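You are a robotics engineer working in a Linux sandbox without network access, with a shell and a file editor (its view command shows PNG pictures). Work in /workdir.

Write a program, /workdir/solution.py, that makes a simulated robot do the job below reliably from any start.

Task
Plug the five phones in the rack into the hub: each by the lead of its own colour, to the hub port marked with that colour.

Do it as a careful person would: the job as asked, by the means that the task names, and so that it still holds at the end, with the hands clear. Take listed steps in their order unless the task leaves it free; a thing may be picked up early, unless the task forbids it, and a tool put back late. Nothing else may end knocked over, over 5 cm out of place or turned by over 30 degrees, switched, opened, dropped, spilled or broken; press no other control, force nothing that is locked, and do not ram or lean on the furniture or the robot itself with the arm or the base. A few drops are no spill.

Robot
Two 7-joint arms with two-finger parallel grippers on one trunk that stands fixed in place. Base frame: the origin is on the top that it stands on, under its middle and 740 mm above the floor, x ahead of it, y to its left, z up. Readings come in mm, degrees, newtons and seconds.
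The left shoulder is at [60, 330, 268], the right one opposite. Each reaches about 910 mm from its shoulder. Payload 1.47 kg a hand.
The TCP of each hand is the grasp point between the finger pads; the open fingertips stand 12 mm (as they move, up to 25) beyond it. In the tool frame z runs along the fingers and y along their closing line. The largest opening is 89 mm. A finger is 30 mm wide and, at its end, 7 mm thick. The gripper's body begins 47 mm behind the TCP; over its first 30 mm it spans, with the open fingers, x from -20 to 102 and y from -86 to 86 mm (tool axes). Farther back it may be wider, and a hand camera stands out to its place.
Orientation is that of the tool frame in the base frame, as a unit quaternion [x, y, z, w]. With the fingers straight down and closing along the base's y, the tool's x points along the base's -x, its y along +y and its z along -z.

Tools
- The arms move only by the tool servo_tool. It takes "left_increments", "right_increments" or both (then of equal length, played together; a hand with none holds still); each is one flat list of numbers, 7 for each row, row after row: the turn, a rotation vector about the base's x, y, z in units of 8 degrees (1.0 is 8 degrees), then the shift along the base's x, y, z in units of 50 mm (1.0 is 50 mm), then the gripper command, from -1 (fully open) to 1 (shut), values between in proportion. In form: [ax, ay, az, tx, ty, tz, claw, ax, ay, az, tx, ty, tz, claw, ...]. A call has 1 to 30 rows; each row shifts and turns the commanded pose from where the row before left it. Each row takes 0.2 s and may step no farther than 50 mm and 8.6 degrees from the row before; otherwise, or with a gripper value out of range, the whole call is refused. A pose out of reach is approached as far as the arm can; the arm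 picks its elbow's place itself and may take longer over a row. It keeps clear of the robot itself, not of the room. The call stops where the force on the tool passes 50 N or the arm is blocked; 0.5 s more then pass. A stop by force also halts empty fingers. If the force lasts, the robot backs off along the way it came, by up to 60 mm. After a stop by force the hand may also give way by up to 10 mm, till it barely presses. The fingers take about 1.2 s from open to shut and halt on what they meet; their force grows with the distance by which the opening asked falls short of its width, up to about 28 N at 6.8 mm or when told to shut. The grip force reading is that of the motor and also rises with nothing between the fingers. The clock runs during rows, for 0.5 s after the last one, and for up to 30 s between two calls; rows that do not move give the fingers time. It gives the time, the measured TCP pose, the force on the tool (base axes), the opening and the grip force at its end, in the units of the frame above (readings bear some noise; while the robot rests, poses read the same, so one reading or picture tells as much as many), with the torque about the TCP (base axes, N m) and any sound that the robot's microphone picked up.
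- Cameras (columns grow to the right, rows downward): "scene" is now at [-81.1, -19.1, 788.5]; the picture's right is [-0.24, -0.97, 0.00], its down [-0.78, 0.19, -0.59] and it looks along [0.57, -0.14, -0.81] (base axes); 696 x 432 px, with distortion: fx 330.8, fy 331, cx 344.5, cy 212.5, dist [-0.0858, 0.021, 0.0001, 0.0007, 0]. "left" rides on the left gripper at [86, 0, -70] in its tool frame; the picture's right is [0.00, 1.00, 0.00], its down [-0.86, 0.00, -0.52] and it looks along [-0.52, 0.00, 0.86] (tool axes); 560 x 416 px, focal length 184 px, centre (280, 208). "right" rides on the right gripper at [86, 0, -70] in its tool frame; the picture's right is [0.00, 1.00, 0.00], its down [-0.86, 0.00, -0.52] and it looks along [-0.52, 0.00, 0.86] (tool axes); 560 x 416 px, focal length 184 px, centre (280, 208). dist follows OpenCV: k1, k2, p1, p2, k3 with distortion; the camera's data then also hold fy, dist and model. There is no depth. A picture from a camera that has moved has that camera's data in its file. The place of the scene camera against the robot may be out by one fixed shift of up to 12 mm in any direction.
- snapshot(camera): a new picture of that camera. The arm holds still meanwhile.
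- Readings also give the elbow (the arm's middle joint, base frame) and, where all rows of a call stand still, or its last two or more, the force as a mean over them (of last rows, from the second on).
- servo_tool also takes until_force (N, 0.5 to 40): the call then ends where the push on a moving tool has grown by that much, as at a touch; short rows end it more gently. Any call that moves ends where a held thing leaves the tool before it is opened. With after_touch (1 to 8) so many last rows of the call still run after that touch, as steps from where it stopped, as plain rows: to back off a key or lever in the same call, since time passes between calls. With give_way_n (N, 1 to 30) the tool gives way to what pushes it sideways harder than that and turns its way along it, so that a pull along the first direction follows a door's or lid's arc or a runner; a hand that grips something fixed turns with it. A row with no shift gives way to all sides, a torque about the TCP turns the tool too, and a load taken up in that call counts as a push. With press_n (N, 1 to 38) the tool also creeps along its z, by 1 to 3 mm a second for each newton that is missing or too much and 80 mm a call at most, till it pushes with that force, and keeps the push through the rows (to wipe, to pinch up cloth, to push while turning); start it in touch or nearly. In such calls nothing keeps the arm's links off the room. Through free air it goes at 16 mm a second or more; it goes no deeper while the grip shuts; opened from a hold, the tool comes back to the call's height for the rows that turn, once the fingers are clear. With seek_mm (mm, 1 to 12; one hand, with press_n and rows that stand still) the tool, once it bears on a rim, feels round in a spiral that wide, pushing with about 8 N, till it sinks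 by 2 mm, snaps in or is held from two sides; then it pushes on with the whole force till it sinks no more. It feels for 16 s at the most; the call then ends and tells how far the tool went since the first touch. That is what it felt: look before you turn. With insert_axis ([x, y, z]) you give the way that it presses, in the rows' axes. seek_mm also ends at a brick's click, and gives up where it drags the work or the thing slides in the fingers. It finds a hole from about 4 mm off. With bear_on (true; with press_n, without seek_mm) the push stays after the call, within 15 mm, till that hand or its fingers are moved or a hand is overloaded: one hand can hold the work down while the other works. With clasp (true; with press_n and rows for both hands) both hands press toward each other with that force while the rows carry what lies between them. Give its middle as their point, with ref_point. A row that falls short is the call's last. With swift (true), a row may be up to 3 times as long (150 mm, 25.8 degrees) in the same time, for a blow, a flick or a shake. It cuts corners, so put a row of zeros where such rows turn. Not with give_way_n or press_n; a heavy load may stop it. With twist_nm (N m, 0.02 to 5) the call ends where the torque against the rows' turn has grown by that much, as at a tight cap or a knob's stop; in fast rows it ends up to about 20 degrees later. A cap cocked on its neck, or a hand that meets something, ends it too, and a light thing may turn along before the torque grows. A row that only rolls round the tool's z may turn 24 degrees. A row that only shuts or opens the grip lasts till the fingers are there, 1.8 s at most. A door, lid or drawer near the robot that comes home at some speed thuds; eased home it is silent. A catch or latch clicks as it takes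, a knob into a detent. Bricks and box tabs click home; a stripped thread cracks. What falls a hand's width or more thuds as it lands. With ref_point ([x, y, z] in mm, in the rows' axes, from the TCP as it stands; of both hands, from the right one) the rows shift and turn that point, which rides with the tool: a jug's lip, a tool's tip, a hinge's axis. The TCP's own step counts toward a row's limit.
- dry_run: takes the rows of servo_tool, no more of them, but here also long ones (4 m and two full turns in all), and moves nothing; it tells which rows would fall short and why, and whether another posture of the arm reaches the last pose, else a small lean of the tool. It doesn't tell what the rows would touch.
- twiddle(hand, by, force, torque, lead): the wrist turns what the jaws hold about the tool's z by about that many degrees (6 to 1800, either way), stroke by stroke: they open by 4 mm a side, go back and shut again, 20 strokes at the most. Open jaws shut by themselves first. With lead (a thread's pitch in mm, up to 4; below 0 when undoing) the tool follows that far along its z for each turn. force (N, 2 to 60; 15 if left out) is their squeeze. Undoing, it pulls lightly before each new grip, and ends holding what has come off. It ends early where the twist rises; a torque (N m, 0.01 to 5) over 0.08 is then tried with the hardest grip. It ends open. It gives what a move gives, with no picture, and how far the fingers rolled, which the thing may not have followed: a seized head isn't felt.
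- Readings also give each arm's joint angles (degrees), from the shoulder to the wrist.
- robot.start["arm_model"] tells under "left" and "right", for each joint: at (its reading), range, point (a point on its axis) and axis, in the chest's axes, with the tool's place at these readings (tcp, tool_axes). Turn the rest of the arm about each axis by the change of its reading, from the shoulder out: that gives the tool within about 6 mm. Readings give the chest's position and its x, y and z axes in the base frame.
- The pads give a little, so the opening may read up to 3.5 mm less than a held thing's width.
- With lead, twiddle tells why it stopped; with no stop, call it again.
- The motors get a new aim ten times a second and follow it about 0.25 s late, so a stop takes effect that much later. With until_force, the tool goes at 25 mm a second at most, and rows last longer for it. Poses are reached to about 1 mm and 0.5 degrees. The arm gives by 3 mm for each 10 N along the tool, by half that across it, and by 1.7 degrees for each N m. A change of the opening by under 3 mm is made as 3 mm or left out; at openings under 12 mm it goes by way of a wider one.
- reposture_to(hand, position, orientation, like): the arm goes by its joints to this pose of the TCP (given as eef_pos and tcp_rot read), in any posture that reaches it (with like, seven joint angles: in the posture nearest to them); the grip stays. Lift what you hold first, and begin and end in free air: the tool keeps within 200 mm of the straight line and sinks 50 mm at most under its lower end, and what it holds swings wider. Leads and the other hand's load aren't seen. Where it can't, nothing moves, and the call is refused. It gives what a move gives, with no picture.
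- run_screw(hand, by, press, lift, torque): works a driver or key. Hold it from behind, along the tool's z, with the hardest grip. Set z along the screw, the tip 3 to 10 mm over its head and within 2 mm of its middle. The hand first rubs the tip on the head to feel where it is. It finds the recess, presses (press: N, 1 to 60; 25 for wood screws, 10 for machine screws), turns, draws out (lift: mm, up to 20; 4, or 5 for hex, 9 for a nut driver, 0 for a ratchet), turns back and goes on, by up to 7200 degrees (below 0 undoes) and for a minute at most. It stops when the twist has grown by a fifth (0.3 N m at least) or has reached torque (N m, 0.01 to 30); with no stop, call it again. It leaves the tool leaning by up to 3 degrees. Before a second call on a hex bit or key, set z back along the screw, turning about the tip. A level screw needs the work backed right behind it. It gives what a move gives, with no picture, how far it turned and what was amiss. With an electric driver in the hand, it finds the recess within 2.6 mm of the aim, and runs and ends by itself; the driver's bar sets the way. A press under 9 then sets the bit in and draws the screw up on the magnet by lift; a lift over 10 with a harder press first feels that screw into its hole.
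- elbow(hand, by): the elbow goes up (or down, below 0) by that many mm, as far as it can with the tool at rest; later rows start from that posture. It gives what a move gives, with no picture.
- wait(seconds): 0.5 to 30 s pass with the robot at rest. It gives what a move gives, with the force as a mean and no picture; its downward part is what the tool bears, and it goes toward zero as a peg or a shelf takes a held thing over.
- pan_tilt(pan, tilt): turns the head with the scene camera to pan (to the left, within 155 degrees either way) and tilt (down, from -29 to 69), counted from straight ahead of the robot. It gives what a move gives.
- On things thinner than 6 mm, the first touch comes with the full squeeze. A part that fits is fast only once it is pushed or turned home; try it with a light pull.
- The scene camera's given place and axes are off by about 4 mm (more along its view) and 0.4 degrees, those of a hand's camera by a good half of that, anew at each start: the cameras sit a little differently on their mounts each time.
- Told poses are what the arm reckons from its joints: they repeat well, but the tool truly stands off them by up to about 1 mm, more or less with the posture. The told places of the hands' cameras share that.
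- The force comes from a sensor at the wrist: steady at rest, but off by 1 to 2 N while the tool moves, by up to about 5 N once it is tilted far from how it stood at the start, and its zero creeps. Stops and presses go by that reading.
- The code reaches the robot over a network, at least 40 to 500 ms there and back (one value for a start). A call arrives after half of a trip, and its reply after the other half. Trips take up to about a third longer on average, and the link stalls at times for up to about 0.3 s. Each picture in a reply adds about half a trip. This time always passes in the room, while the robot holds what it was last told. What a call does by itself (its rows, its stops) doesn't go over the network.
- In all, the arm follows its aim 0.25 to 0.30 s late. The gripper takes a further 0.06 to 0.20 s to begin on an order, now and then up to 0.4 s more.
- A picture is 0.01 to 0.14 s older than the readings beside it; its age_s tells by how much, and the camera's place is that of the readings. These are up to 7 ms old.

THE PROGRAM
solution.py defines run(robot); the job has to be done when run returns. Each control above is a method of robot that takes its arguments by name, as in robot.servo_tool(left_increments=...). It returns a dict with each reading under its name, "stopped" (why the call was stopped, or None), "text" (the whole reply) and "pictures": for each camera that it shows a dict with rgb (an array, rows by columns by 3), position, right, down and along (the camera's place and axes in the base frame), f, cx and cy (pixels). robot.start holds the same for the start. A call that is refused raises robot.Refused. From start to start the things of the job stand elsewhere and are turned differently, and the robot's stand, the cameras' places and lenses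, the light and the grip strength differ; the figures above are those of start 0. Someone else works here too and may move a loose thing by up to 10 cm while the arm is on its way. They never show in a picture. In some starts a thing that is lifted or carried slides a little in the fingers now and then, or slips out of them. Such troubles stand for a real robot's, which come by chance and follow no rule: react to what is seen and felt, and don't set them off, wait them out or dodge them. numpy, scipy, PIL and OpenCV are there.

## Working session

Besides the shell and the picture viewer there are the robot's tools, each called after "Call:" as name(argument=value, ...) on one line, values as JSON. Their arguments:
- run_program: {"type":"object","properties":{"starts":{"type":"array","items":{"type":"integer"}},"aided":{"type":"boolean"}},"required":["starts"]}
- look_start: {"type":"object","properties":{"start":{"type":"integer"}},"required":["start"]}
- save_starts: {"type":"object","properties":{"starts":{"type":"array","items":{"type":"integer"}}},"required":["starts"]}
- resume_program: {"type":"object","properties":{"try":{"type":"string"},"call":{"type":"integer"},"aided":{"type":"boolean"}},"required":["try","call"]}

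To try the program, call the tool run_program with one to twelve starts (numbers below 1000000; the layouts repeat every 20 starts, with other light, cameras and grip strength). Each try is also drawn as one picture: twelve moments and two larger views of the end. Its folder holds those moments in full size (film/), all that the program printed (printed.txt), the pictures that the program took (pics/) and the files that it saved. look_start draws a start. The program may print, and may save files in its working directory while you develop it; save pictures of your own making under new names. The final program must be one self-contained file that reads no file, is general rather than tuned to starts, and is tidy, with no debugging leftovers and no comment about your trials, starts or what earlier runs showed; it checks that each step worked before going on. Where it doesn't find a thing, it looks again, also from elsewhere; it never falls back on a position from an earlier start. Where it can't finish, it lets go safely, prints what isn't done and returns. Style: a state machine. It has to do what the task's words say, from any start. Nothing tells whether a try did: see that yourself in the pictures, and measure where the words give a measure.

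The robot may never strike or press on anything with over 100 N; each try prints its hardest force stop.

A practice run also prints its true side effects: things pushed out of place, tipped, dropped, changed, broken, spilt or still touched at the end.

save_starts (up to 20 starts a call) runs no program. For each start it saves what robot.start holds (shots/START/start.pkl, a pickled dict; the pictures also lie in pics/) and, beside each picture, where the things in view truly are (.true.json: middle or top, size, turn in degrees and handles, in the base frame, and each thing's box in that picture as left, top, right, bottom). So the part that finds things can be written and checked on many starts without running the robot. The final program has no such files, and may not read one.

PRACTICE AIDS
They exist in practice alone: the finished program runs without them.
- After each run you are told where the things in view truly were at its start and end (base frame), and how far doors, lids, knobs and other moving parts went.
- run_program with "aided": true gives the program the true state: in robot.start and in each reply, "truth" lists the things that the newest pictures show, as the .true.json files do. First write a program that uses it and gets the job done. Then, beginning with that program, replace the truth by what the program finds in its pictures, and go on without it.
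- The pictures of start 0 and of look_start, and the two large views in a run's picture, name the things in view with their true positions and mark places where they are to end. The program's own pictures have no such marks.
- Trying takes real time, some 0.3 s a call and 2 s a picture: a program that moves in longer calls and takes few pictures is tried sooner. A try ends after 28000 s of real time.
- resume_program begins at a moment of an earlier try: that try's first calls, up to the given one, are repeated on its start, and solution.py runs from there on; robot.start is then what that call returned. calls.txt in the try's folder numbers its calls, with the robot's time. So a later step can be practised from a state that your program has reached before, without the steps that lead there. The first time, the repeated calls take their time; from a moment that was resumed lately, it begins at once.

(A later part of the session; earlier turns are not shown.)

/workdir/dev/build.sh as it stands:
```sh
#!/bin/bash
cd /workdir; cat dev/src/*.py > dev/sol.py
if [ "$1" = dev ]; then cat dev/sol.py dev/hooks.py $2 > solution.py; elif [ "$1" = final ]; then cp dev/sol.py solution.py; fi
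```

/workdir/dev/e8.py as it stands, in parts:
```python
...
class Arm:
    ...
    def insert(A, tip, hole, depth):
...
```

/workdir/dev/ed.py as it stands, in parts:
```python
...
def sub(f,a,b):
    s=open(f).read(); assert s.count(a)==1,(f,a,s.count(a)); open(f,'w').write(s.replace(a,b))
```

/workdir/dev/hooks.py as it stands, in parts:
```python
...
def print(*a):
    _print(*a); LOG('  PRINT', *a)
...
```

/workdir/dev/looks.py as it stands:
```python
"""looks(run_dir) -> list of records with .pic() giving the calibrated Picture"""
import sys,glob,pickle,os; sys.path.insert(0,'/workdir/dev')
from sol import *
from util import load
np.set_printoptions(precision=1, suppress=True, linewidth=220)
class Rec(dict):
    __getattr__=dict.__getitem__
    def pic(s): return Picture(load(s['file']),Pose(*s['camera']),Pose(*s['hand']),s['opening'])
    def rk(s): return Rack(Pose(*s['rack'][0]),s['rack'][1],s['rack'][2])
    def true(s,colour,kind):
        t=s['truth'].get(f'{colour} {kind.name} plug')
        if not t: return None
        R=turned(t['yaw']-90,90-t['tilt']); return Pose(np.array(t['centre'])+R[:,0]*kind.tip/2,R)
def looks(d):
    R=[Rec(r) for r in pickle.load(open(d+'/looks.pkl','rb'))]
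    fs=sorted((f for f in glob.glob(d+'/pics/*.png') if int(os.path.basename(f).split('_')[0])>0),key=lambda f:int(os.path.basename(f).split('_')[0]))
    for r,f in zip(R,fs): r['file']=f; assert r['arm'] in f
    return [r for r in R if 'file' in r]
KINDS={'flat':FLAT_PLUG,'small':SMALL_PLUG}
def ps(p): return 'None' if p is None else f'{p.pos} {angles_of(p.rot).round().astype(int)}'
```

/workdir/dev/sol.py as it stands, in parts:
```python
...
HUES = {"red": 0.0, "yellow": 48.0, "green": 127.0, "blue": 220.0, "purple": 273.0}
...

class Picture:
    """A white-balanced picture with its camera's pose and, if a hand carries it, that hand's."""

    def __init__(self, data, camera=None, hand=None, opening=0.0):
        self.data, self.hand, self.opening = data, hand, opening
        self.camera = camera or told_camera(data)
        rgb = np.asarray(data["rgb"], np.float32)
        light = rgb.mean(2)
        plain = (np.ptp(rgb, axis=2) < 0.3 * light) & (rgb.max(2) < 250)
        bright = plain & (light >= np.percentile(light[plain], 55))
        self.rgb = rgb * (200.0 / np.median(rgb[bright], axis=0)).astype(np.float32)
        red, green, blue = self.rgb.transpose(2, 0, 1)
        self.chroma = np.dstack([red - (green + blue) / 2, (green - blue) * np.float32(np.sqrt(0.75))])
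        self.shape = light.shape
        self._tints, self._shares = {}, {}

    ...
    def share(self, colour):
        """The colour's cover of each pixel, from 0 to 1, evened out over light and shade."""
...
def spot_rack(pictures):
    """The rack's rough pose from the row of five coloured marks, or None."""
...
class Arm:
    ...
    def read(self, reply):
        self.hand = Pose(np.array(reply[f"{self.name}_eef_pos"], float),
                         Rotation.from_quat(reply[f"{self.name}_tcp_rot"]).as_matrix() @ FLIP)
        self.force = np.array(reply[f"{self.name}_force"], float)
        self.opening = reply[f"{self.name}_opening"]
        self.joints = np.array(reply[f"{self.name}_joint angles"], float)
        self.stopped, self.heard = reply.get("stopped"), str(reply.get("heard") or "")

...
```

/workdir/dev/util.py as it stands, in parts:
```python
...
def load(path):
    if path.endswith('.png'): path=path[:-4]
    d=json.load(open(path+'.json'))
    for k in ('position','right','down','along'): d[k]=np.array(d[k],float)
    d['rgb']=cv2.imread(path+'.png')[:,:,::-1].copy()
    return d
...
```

View /workdir/tmp/m301.png

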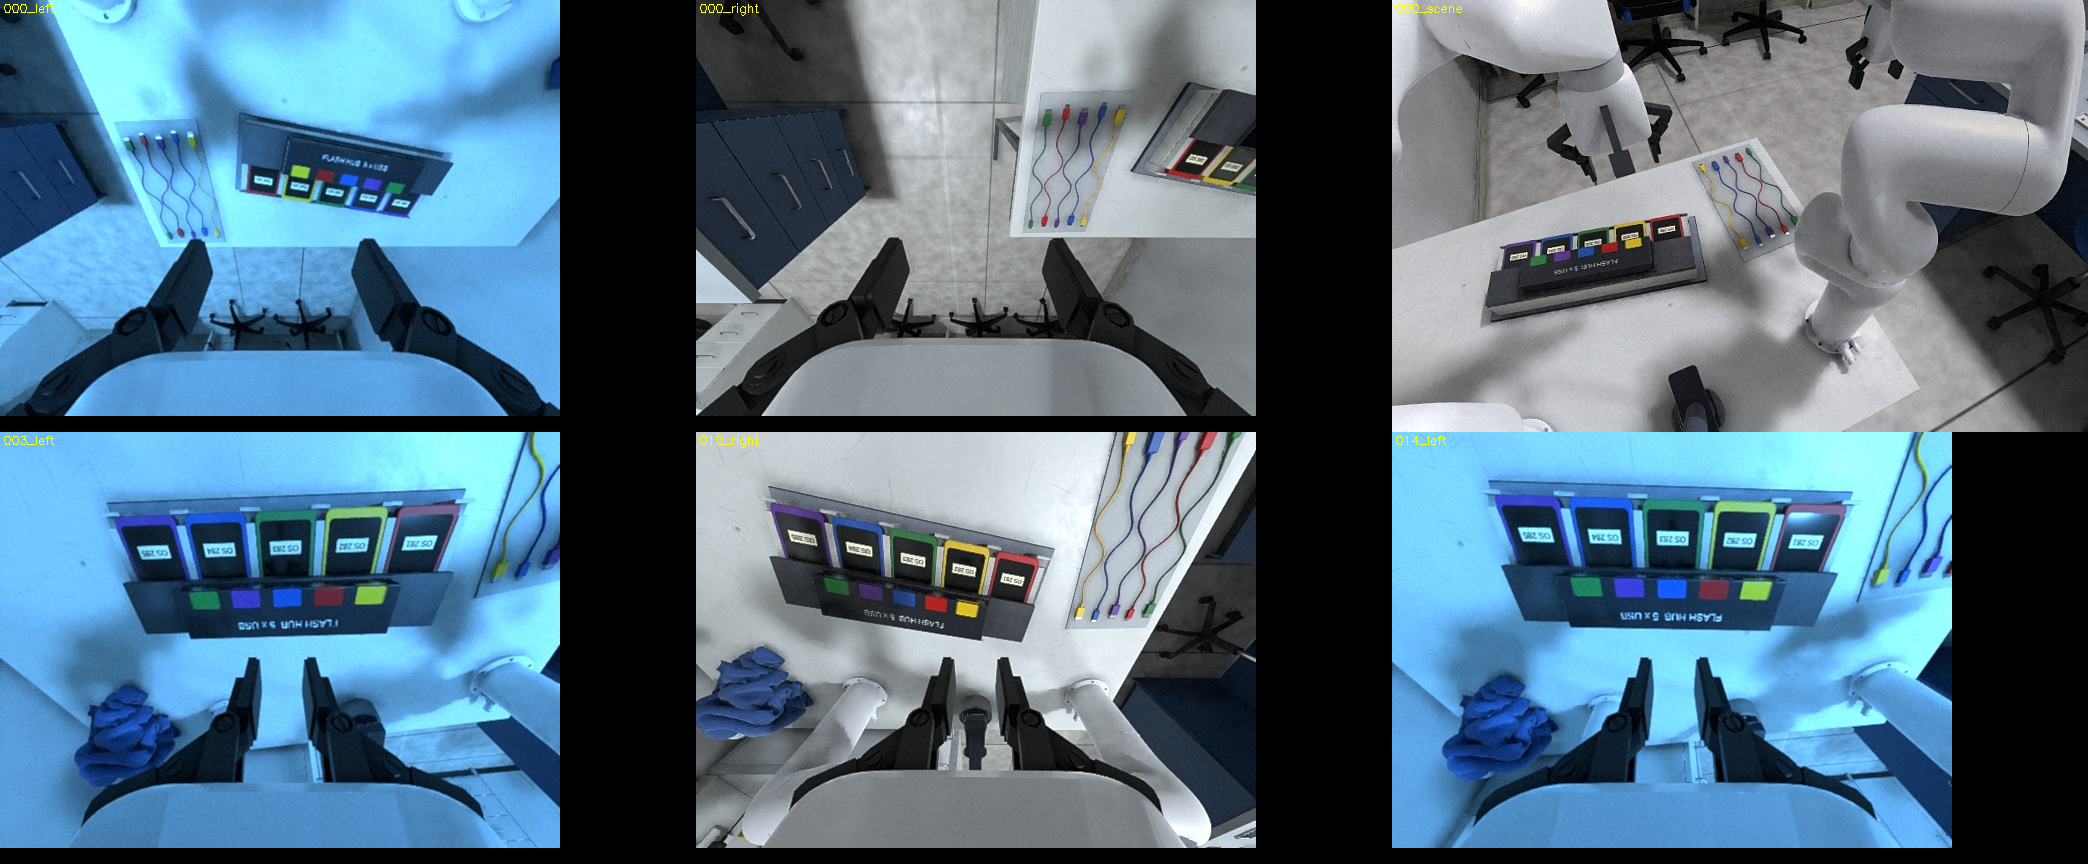

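```bash
cd /workdir; cat > dev/t51.py <<'E'
import cv2,numpy as np
np.set_printoptions(precision=2,suppress=True,linewidth=200)
for f in ['runs/039_start301/pics/003_left.png','runs/039_start301/pics/000_left.png','shots/1100/pics/000_left.png','shots/1061/pics/000_left.png','shots/1152/pics/000_left.png','shots/1190/pics/000_right.png']:
    rgb=cv2.imread(f)[...,::-1].astype(np.float32); g=cv2.GaussianBlur(rgb,(0,0),1.5)
    print(f)
    for lo in range(10,255,20):
        m=(g[...,1]>=lo)&(g[...,1]<lo+20)
        if m.sum()>200:
            w=np.median(g[m],axis=0); print('  ',lo,m.sum(),w,w/w[1])
E
python dev/t51.py
```

```text
runs/039_start301/pics/003_left.png
   10 12474 [ 8.71 24.55 39.28] [0.35 1.   1.6 ]
   30 20876 [16.81 40.96 65.12] [0.41 1.   1.59]
   50 13814 [25.23 57.16 95.96] [0.44 1.   1.68]
   70 8661 [ 39.58  80.65 123.14] [0.49 1.   1.53]
   90 9230 [ 54.7  101.46 143.79] [0.54 1.   1.42]
   110 19985 [ 65.9  121.79 171.69] [0.54 1.   1.41]
   130 35855 [ 77.24 139.72 196.05] [0.55 1.   1.4 ]
   150 24800 [ 87.72 157.22 217.66] [0.56 1.   1.38]
   170 19570 [101.75 179.9  244.56] [0.57 1.   1.36]
   190 41704 [111.92 198.58 254.15] [0.56 1.   1.28]
   210 12016 [122.8  216.79 254.17] [0.57 1.   1.17]
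   230 7695 [136.66 239.69 254.18] [0.57 1.   1.06]
   250 5739 [148.26 254.   254.18] [0.58 1.   1.  ]
runs/039_start301/pics/000_left.png
   10 8103 [ 8.98 24.45 38.7 ] [0.37 1.   1.58]
   30 18350 [17.23 39.49 58.67] [0.44 1.   1.49]
   50 19030 [25.54 56.32 94.61] [0.45 1.   1.68]
   70 8652 [ 40.61  77.72 110.52] [0.52 1.   1.42]
   90 5772 [ 53.34  98.83 139.62] [0.54 1.   1.41]
   110 9134 [ 66.57 120.47 164.57] [0.55 1.   1.37]
   130 15300 [ 79.91 143.62 198.88] [0.56 1.   1.38]
   150 44466 [ 90.01 161.95 224.31] [0.56 1.   1.39]
   170 26916 [101.24 178.37 242.08] [0.57 1.   1.36]
   190 27653 [113.69 199.7  254.  ] [0.57 1.   1.27]
   210 25515 [123.03 217.36 254.13] [0.57 1.   1.17]
   230 16650 [133.56 235.32 254.21] [0.57 1.   1.08]
   250 6870 [151.   254.06 254.3 ] [0.59 1.   1.  ]
shots/1100/pics/000_left.png
   10 13868 [27.63 22.71 19.07] [1.22 1.   0.84]
   30 16611 [46.5  39.5  33.81] [1.18 1.   0.86]
   50 21572 [62.88 58.34 57.62] [1.08 1.   0.99]
   70 8320 [90.38 78.4  68.98] [1.15 1.   0.88]
   90 7742 [115.43  99.63  86.57] [1.16 1.   0.87]
   110 21760 [139.97 121.51 106.5 ] [1.15 1.   0.88]
   130 16421 [161.52 140.11 121.92] [1.15 1.   0.87]
   150 28572 [186.39 162.44 143.16] [1.15 1.   0.88]
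   170 21727 [203.38 177.51 156.41] [1.15 1.   0.88]
   190 39004 [231.67 202.92 178.69] [1.14 1.   0.88]
   210 19570 [245.75 216.32 191.4 ] [1.14 1.   0.88]
   230 7616 [254.44 240.39 215.12] [1.06 1.   0.89]
   250 8776 [254.55 254.42 232.66] [1.   1.   0.91]
shots/1061/pics/000_left.png
   10 28640 [25.11 21.37 17.69] [1.17 1.   0.83]
   30 22450 [41.04 36.54 37.01] [1.12 1.   1.01]
   50 7305 [68.08 59.08 49.88] [1.15 1.   0.84]
   70 9665 [93.19 81.75 69.43] [1.14 1.   0.85]
   90 41455 [115.83 102.03  88.18] [1.14 1.   0.86]
   110 45651 [133.69 118.64 103.39] [1.13 1.   0.87]
   130 44897 [156.82 139.36 121.42] [1.13 1.   0.87]
   150 19218 [177.16 158.8  139.  ] [1.12 1.   0.88]
   170 10710 [203.59 182.72 161.13] [1.11 1.   0.88]
   190 246 [211.65 190.68 168.49] [1.11 1.   0.88]
shots/1152/pics/000_left.png
   10 6458 [20.39 21.19 21.7 ] [0.96 1.   1.02]
   30 19807 [39.75 41.08 41.46] [0.97 1.   1.01]
   50 19704 [57.81 60.59 61.63] [0.95 1.   1.02]
   70 15211 [74.72 77.37 84.72] [0.97 1.   1.09]
   90 6552 [95.92 98.37 98.51] [0.98 1.   1.  ]
   110 7225 [118.82 121.62 121.4 ] [0.98 1.   1.  ]
   130 11431 [137.55 139.68 136.27] [0.98 1.   0.98]
   150 11197 [160.66 163.68 163.11] [0.98 1.   1.  ]
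   170 16446 [177.69 182.02 181.36] [0.98 1.   1.  ]
   190 22520 [197.44 200.5  198.55] [0.98 1.   0.99]
   210 24145 [212.98 216.27 215.81] [0.98 1.   1.  ]
   230 16750 [239.84 241.76 238.69] [0.99 1.   0.99]
   250 55030 [254.23 254.28 254.22] [1. 1. 1.]
shots/1190/pics/000_right.png
   10 4781 [20.19 20.77 20.46] [0.97 1.   0.99]
   30 13052 [43.55 44.23 43.26] [0.98 1.   0.98]
   50 29246 [55.35 63.07 64.48] [0.88 1.   1.02]
   70 18689 [73.12 73.72 82.66] [0.99 1.   1.12]
   90 7536 [98.63 97.68 93.24] [1.01 1.   0.95]
   110 4278 [118.8  119.67 115.75] [0.99 1.   0.97]
   130 4845 [142.81 142.23 134.51] [1.   1.   0.95]
   150 5705 [162.35 162.03 155.88] [1.   1.   0.96]
   170 15070 [180.1  180.42 175.57] [1.   1.   0.97]
   190 20166 [199.62 200.   194.83] [1.   1.   0.97]
   210 24767 [222.53 222.2  215.65] [1.   1.   0.97]
   230 29788 [238.44 237.59 230.38] [1.   1.   0.97]
   250 54926 [254.76 254.76 254.7 ] [1. 1. 1.]
```

```bash
cd /workdir; cp -r dev/src dev/src_a; cat dev/ed.py; python - <<'E'
import sys; sys.path.insert(0,'dev')
from ed import *
sub(P,'''class Picture:
    """A white-balanced''','''def balanced(rgb):
    """The picture without its colour cast. A channel that has run into its limit counts as its pixel's strongest."""
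    rgb = np.asarray(rgb, np.float32)
    clipped, light = rgb >= 250, rgb.mean(2)
    sound = ~clipped.any(2)
    lit = sound & (light >= max(np.median(light[sound]), 1.0))
    cast = np.median(rgb[lit] / light[lit, None], axis=0)
    plain = sound & (np.ptp(rgb / cast, axis=2) < 0.3 * light)
    bright = plain & (light >= np.percentile(light[plain], 55))
    rgb = rgb * (200.0 / np.median(rgb[bright], axis=0)).astype(np.float32)
    return np.where(clipped, rgb.max(2, keepdims=True), rgb)


class Picture:
    """A white-balanced''')
sub(P,'''        rgb = np.asarray(data["rgb"], np.float32)
        light = rgb.mean(2)
        plain = (np.ptp(rgb, axis=2) < 0.3 * light) & (rgb.max(2) < 250)
        bright = plain & (light >= np.percentile(light[plain], 55))
        self.rgb = rgb * (200.0 / np.median(rgb[bright], axis=0)).astype(np.float32)
        red, green, blue = self.rgb.transpose(2, 0, 1)
''','''        red, green, blue = balanced(data["rgb"]).transpose(2, 0, 1)
''')
sub(P,'self.shape = light.shape','self.shape = red.shape')
E
grep -n "\.rgb\b" dev/src/*.py dev/hooks.py dev/faults.py; bash dev/build.sh; cat > dev/t52.py <<'E'
import sys; sys.path.insert(0,'dev')
from sol import *
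from util import load
fs=['runs/039_start301/pics/003_left.png','runs/039_start301/pics/000_left.png','shots/1100/pics/000_left.png','shots/1152/pics/000_left.png']
o=[]
for f in fs:
    d=load(f); b=balanced(d['rgb']); p=Picture(d)
    sh=np.zeros_like(b)
    for c,col in zip(HUES,[(255,0,0),(255,255,0),(0,255,0),(0,100,255),(200,0,255)]): sh+=p.share(c)[...,None]*col
    o.append(np.hstack([np.clip(b*0.8,0,255),np.clip(sh,0,255)])[...,::-1])
    print(f,spot_rack([p]))
cv2.imwrite('tmp/b.png',np.vstack([np.hstack(o[:2]),np.hstack(o[2:])]).astype(np.uint8))
E
python dev/t52.py
```

```text
G,P,R,PL,A,I,T,H=[f'/workdir/dev/src/{n}.py' for n in ('10_geometry','20_picture','30_rack','40_plug','50_arm','60_insert','70_task')]+['/workdir/dev/hooks.py']
def sub(f,a,b):
    s=open(f).read(); assert s.count(a)==1,(f,a,s.count(a)); open(f,'w').write(s.replace(a,b))
runs/039_start301/pics/003_left.png Pose(pos=array([367.74116772, 118.50539118,   0.        ]), rot=array([[ 0.98768834,  0.15643447,  0.        ],
       [-0.15643447,  0.98768834, -0.        ],
       [-0.        ,  0.        ,  1.        ]]))
runs/039_start301/pics/000_left.png Pose(pos=array([360.46539885, 123.70762027,   0.        ]), rot=array([[ 0.98768834,  0.15643447,  0.        ],
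       [-0.15643447,  0.98768834, -0.        ],
       [-0.        ,  0.        ,  1.        ]]))
shots/1100/pics/000_left.png Pose(pos=array([334.39387196,  65.50111421,   0.        ]), rot=array([[ 0.9945219 , -0.10452846,  0.        ],
       [ 0.10452846,  0.9945219 ,  0.        ],
       [ 0.        ,  0.        ,  1.        ]]))
shots/1152/pics/000_left.png Pose(pos=array([368.82127231,  90.49224795,   0.        ]), rot=array([[ 0.99862953, -0.05233596,  0.        ],
       [ 0.05233596,  0.99862953,  0.        ],
       [ 0.        ,  0.        ,  1.        ]]))
```

View /workdir/tmp/b.png

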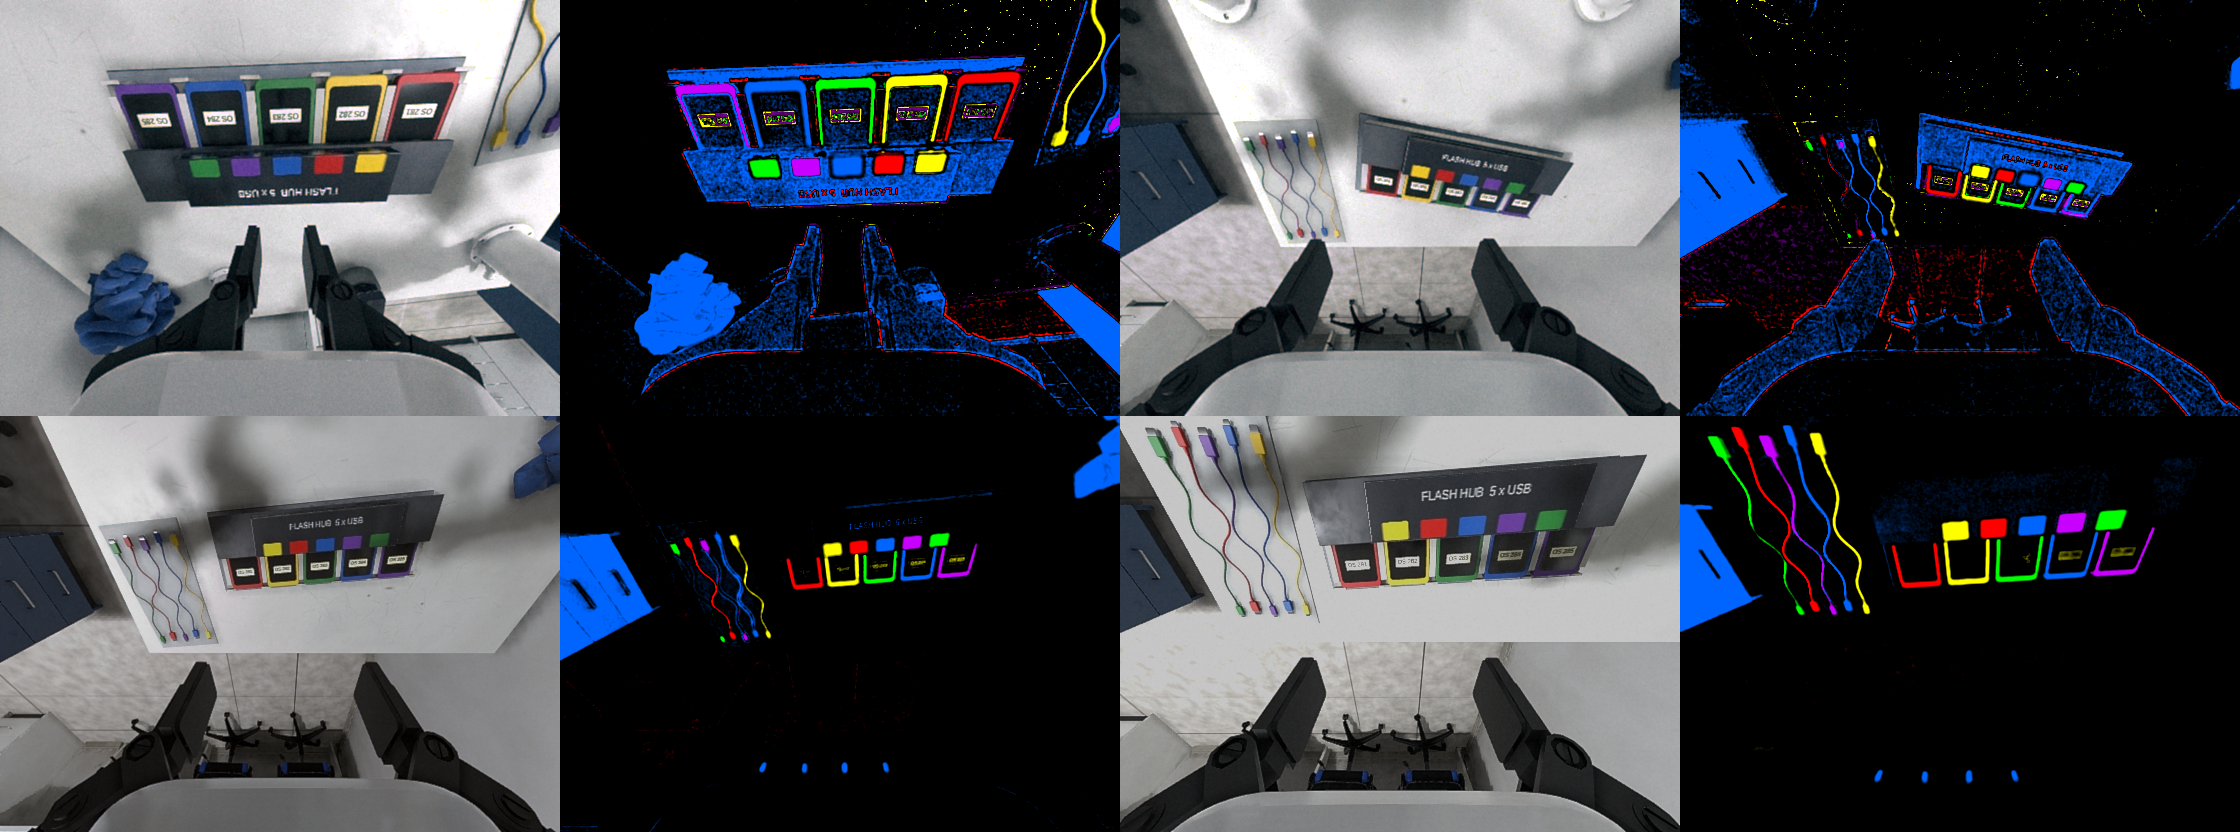

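```bash
cd /workdir; python - <<'E'
import sys,re; sys.path.insert(0,'dev')
from ed import *
s=open(P).read()
a=s.index('def balanced'); b=s.index('class Picture:')
s=s[:a]+'''def balanced(rgb):
    """The picture at a standard brightness and without its colour cast, most of it being grey or white.

    A channel that has run into its limit counts as its pixel's strongest, so that glare shows no colour.
    """
    clipped, rgb = np.asarray(rgb) >= 250, np.asarray(rgb, np.float32) + SRGB_OFFSET
    sound = rgb[~clipped.any(2)]
    light = sound.mean(1, keepdims=True)
    rgb /= np.median((sound / light)[light[:, 0] >= np.median(light)], axis=0)
    rgb = np.where(clipped, rgb.max(2, keepdims=True), rgb)
    return rgb * np.float32((200.0 + SRGB_OFFSET) / np.percentile(rgb.mean(2), 77)) - SRGB_OFFSET


'''+s[b:]
s=s.replace('''pictures

def told_camera''','''pictures

SRGB_OFFSET = 14.0


def told_camera''')
open(P,'w').write(s)
E
head -30 dev/src/20_picture.py; bash dev/build.sh; python dev/t52.py >/dev/null
```

```text
# ------------------------------------------------------------------ pictures

SRGB_OFFSET = 14.0


def told_camera(data):
    axes = np.column_stack([data["right"], data["down"], data["along"]])
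    return Pose(np.array(data["position"], float), Rotation.from_matrix(axes).as_matrix())


def balanced(rgb):
    """The picture at a standard brightness and without its colour cast, most of it being grey or white.

    A channel that has run into its limit counts as its pixel's strongest, so that glare shows no colour.
    """
    clipped, rgb = np.asarray(rgb) >= 250, np.asarray(rgb, np.float32) + SRGB_OFFSET
    sound = rgb[~clipped.any(2)]
    light = sound.mean(1, keepdims=True)
    rgb /= np.median((sound / light)[light[:, 0] >= np.median(light)], axis=0)
    rgb = np.where(clipped, rgb.max(2, keepdims=True), rgb)
    return rgb * np.float32((200.0 + SRGB_OFFSET) / np.percentile(rgb.mean(2), 77)) - SRGB_OFFSET


class Picture:
    """A white-balanced picture with its camera's pose and, if a hand carries it, that hand's."""

    def __init__(self, data, camera=None, hand=None, opening=0.0):
        self.data, self.hand, self.opening = data, hand, opening
        self.camera = camera or told_camera(data)
        red, green, blue = balanced(data["rgb"]).transpose(2, 0, 1)
```

View /workdir/tmp/b.png

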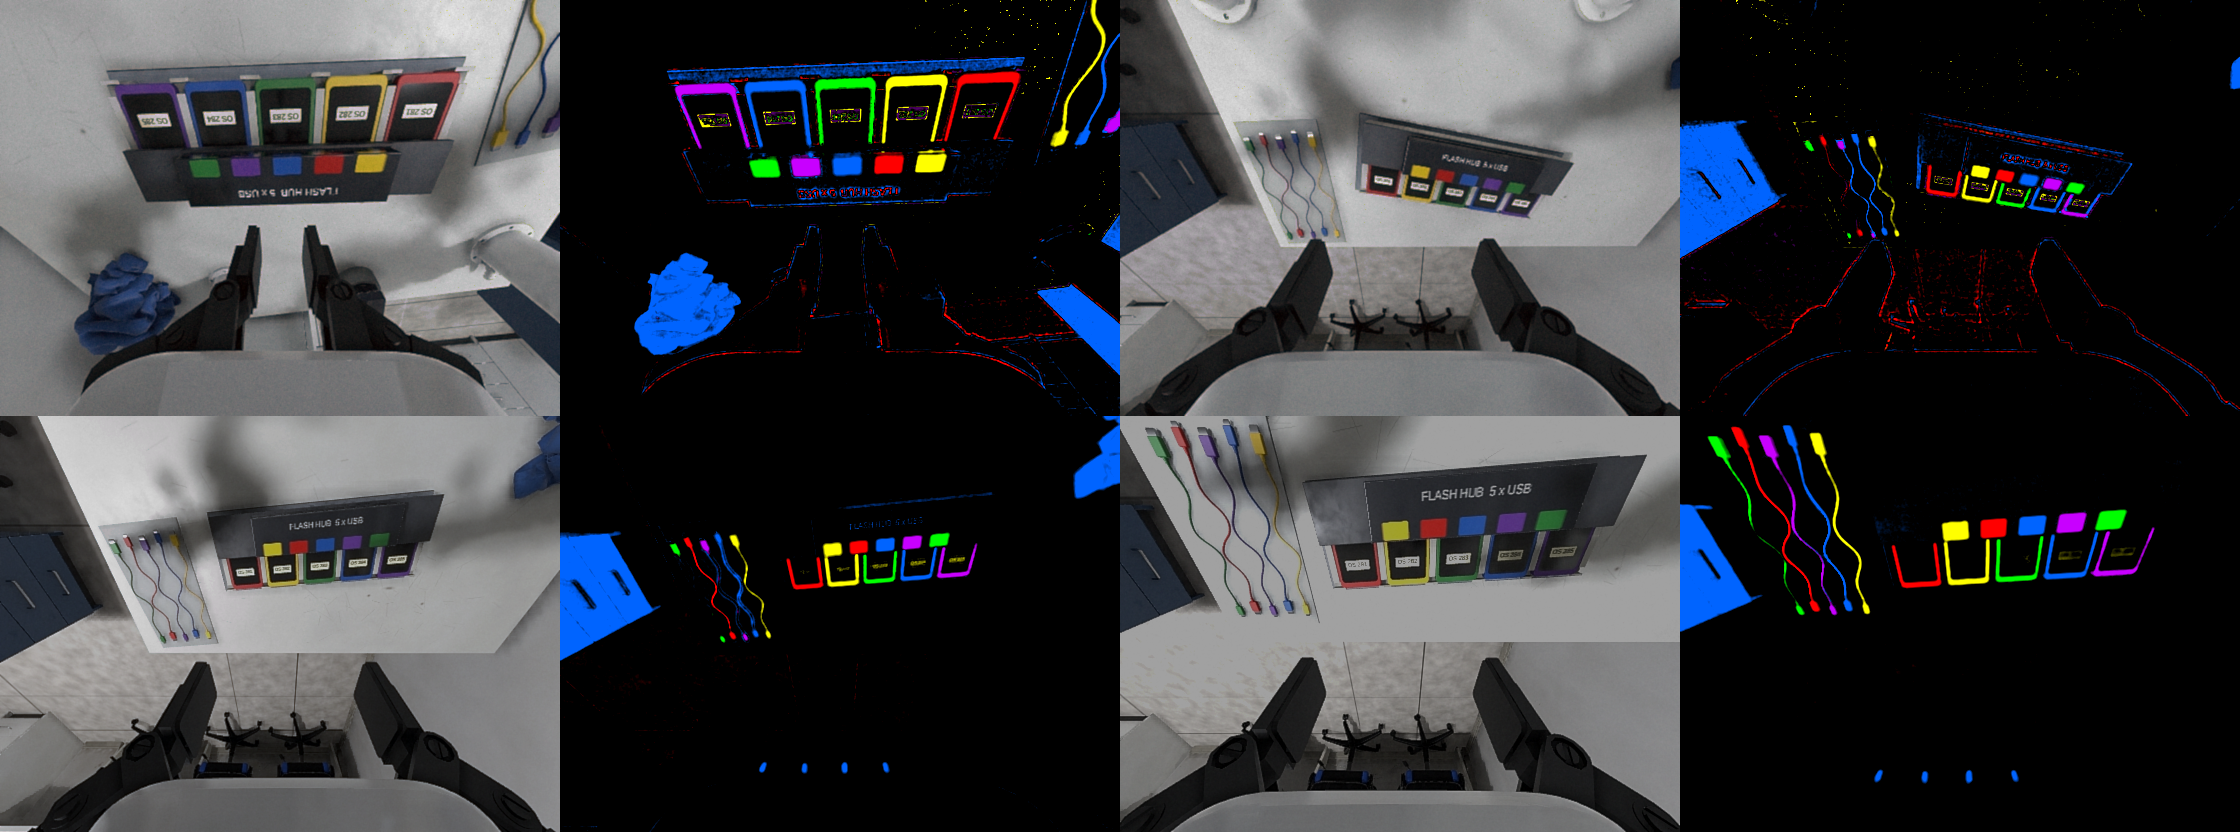

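```bash
cd /workdir; sed -i 's/np.asarray(rgb) >= 250, np/np.asarray(rgb) >= 245, np/' dev/src/20_picture.py; bash dev/build.sh; cat dev/hooks.py; ls -d runs/03[5-9]*; python - <<'E'
import sys; sys.path.insert(0,'dev')
from looks import *
import glob
d=sorted(glob.glob('runs/037*'))[0]
L=looks(d); print(len(L)); print({k:(v if k!='truth' else list(v)[:5]) for k,v in L[12].items()})
print([(r['state'] if 'state' in r else None) for r in L[:40]])
E
```

```text
# ======================= dev hooks =======================
import time as _time, traceback as _tb, pickle as _pk, sys as _sys
np.set_printoptions(precision=1, suppress=True, linewidth=250)
class _Spy:
    def __init__(s, robot):
        s.r = robot; s.start = robot.start; s.Refused = robot.Refused; s.T = {t['name']: t for t in robot.start.get('truth', [])}; s.t = 0; s.n = 0; s.fresh = {}; s.last = None
    def __getattr__(s, k):
        f = getattr(s.r, k)
        def g(**kw):
            r = f(**kw); s.n += 1; s.t = r.get('t', s.t)
            if k != 'snapshot': s.last = r
            if r.get('truth') and k == 'snapshot':
                s.fresh = {t['name']: t for t in r['truth']}; s.T.update(s.fresh)
            if r.get('stopped') and ('as was asked' not in r['stopped'] or kw.get('until_force') == 10): LOG('  STOP', r['stopped'][:200])
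            if r.get('heard') and r['heard'] != 'snap': LOG('  HEARD', r['heard'])
            return r
        return g
_LOG = []; _S = None; _REC = []; _TR = []
def LOG(*a):
    _LOG.append(f'[{_S.n} {_S.t:.0f}s] ' + ' '.join(str(x) for x in a)); open('log.txt', 'a').write(_LOG[-1] + '\n')
def _true(colour, kind):
    t = _S.fresh.get(f'{colour} {kind.name} plug')
    if not t: return None
    R = turned(t['yaw'] - 90, 90 - t['tilt']); return Pose(np.array(t['centre']) + R[:, 0] * kind.tip / 2, R)
def _ps(p): return 'None' if p is None else f'{p.pos} {angles_of(p.rot).round().astype(int)}'
def _wrap(cls, name, after=None, before=None):
    f = getattr(cls, name)
    def g(self, *a, **k):
        if before: before(self, *a)
        r = f(self, *a, **k)
        if after: after(self, r, *a)
        return r
    setattr(cls, name, g)
def look_at_hold(s):
    if not _S.T: return
    s.arm.look(); t = _true(s.job.colour, s.plug.kind); LOG('   inhand', _ps(s.hold.pose), 'true', _ps(t and s.arm.hand.relative(t)), s.arm.opening)
_wrap(Task, 'grip', lambda s, r: (LOG('   held', _ps(s.hold.pose), s.arm.opening, s.hold.fit_to_plug_in, s.hold.doubt), look_at_hold(s)))
_wrap(Task, 'aim', lambda s, r: look_at_hold(s))
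for _st in State:
    if _st is not State.DONE and _st is not State.CHOOSE:
        _wrap(Task, _st.name.lower(), before=lambda s, _st=_st: LOG(_st.name, s.job.colour + ' ' + s.job.kind.name if s.job else '', s.arm.name[0], s.arm.pos, s.arm.joints.round().astype(int)))
def _seen(s, r):
    t = _true(s.job.colour, s.plug.kind); LOG('   plug', s.plug.kind.name, _ps(s.plug.pose), f'{s.plug.misfit:.2f}', 'true', _ps(t), 'other', s.other_end and _ps(s.other_end.pose))
_wrap(Task, 'find', _seen); _wrap(Task, 'inspect', _seen)
_wrap(Task, 'calibrate', lambda s, r, arm, rough: LOG('   rack', _ps(r.pose), f'{r.pose.yaw:.2f}', arm.lens.pos, _S.T.get('flashing hub', {}).get('centre')))
_wrap(Task, 'list_jobs', lambda s, r: LOG('   leads', len(s.lead_places), [j.colour for j in s.jobs[::2]]))
_wrap(Task, 'follow_rack', lambda s, r, *a: (not r or not s.rack_is_sure) and LOG('   rack MOVED?', r, s.rack.pose.pos[:2], f'{s.rack.pose.yaw:.2f}'))
_wrap(Task, 'resurvey', lambda s, r: LOG('   rack resurveyed', s.rack.pose.pos[:2], f'{s.rack.pose.yaw:.2f}'))
_wrap(Task, 'landing', lambda s, r, j: LOG('   landing', s.rack.pose.to_local(r[0]), r[1]))
_fp = fit_plug
def fit_plug(*a, **k):
    global _LAST
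    _LAST = _fp(*a, **k); return _LAST
_wrap(Task, 'shows_seated', lambda s, r, j, p: LOG('   seated?', j.colour, j.kind.name, r, s.home_of(j).to_local(_LAST.pose.pos), f'{_LAST.misfit:.2f}', 'true', _ps((t := _true(j.colour, j.kind)) and s.home_of(j).relative(t))))
_ms = measure_socket
def measure_socket(p, rack, c):
    r = _ms(p, rack, c); LOG('   socket', r); return r
_pr = Insertion.press
def _press(s, lim):
    tr = []; pl = s.place; arm = s.arm; f0 = arm.force; m0 = np.array(_S.last[arm.name + '_moment']); want = turned(*s.attitude); p0 = pl()
    def place():
        p = pl(); tr.append(np.r_[p, (arm.force - f0) @ s.axes, (np.array(_S.last[arm.name + '_moment']) - m0) @ s.axes, Rotation.from_matrix(arm.hand.rot @ want.T).as_rotvec(degrees=True) @ s.axes, arm.opening]); return p
    s.place = place
    try: r = None; r = _pr(s, lim); return r
    finally:
        del s.place; c = [x for x in tr if x[3] > 2.5] or tr
        if c: LOG('   probe', p0[1:], r, 'touch', c[0][:3], 'end', c[-1][:3], 'rest', (arm.force - f0) @ s.axes, 'F', ' '.join(f'{x[0]:.1f}:{x[3]:.0f}' for x in tr))
        _TR.append(dict(n=_S.n, job=(_TASK.job.colour, _TASK.job.kind.name), ok=r, tr=np.array(tr), nose=want @ _TASK.hold.pose.to_world(s.kind.nose) @ s.axes))
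        arm.probes = getattr(arm, 'probes', 0) + 1
Insertion.press = _press
_look = Arm.look
def _look2(s):
    p = _look(s); P = lambda q: (q.pos, q.rot)
    names = []; f = _sys._getframe(1)
    while f and len(names) < 6: names.append(f.f_code.co_name); f = f.f_back
    j = _TASK.job; h = _TASK.hold
    _REC.append(dict(n=_S.n, arm=s.name, hand=P(p.hand), camera=P(p.camera), opening=p.opening, truth=dict(_S.fresh), where=[x for x in names if x not in ('g', '<lambda>')],
                     job=j and (j.colour, j.kind.name), held=h and (_TASK.plug.kind.name, P(h.pose)), rack=_TASK.rack and (P(_TASK.rack.pose), _TASK.rack.ports, _TASK.rack.phones)))
    return p
Arm.look = _look2
class _Abort(Exception): pass
_SET = [0]; _MAXSET = 25
def _count(s):
    _SET[0] += 1
    if _SET[0] > _MAXSET: s.arm.look(); raise _Abort()
_wrap(Task, 'recover', before=_count)
_wrap(Task, 'put_down', before=_count)
_print = print
def print(*a):
    _print(*a); LOG('  PRINT', *a)
def run(robot):
    global _S, _TASK
    _S = _Spy(robot); task = _TASK = Task(_S); t0 = _time.time(); c0 = _time.process_time()
    try: task.run()
    except _Abort: print('aborted')
    except Exception: print(_tb.format_exc())
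    _pk.dump(_REC, open('looks.pkl', 'wb')); _pk.dump(_TR, open('presses.pkl', 'wb'))
    print('real', int(_time.time() - t0), 'cpu', int(_time.process_time() - c0), 'sim', int(_S.t), 'calls', _S.n, 'probes', getattr(task.left, 'probes', 0) + getattr(task.right, 'probes', 0))
runs/035_start134
runs/036_start132
runs/036_start133
runs/036_start135
runs/036_start136
runs/036_start137
runs/036_start138
runs/036_start139
runs/036_start140
runs/036_start141
runs/036_start142
runs/036_start143
runs/036_start154
runs/037_start62
runs/037_start63
runs/037_start64
runs/037_start65
runs/037_start66
runs/037_start67
runs/037_start68
runs/037_start69
runs/037_start70
runs/037_start71
runs/037_start72
runs/037_start73
runs/038_start204
runs/038_start205
runs/038_start206
runs/038_start207
runs/038_start208
runs/038_start209
runs/038_start210
runs/038_start211
runs/038_start213
runs/038_start214
runs/038_start218
runs/038_start219
runs/039_start300
runs/039_start301
runs/039_start302
runs/039_start303
runs/039_start312
runs/039_start315
runs/039_start316
runs/039_start317
runs/039_start41530
runs/039_start512354
runs/039_start7724
runs/039_start900007
186
{'n': 32, 'arm': 'right', 'hand': (array([ 280.8, -425.1,   89. ]), array([[ 1.,  0., -0.],
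       [-0.,  1.,  0.],
       [ 0., -0.,  1.]])), 'camera': (array([ 368.4, -428.8,  159.2]), array([[-0. , -0.9, -0.5],
       [-1. ,  0. ,  0. ],
       [-0. ,  0.5, -0.9]])), 'opening': 27.6, 'truth': ['green lead', 'green flat plug', 'green small plug', 'red lead', 'red flat plug'], 'where': ['measure', 'inspect', 'run', 'run'], 'job': ('green', 'flat'), 'held': None, 'rack': ((array([341.9, 129.1,   0. ]), array([[ 1. ,  0.1,  0. ],
       [-0.1,  1. , -0. ],
       [-0. ,  0. ,  1. ]])), {'red': -52.0, 'yellow': -104.0, 'green': 104.0, 'blue': 0.0, 'purple': 52.0}, {'red': -176.0, 'yellow': -88.0, 'green': 0.0, 'blue': 88.0, 'purple': 176.0}), 'file': 'runs/037_start62/pics/041_right.png'}
[None, None, None, None, None, None, None, None, None, None, None, None, None, None, None, None, None, None, None, None, None, None, None, None, None, None, None, None, None, None, None, None, None, None, None, None, None, None, None, None]
```

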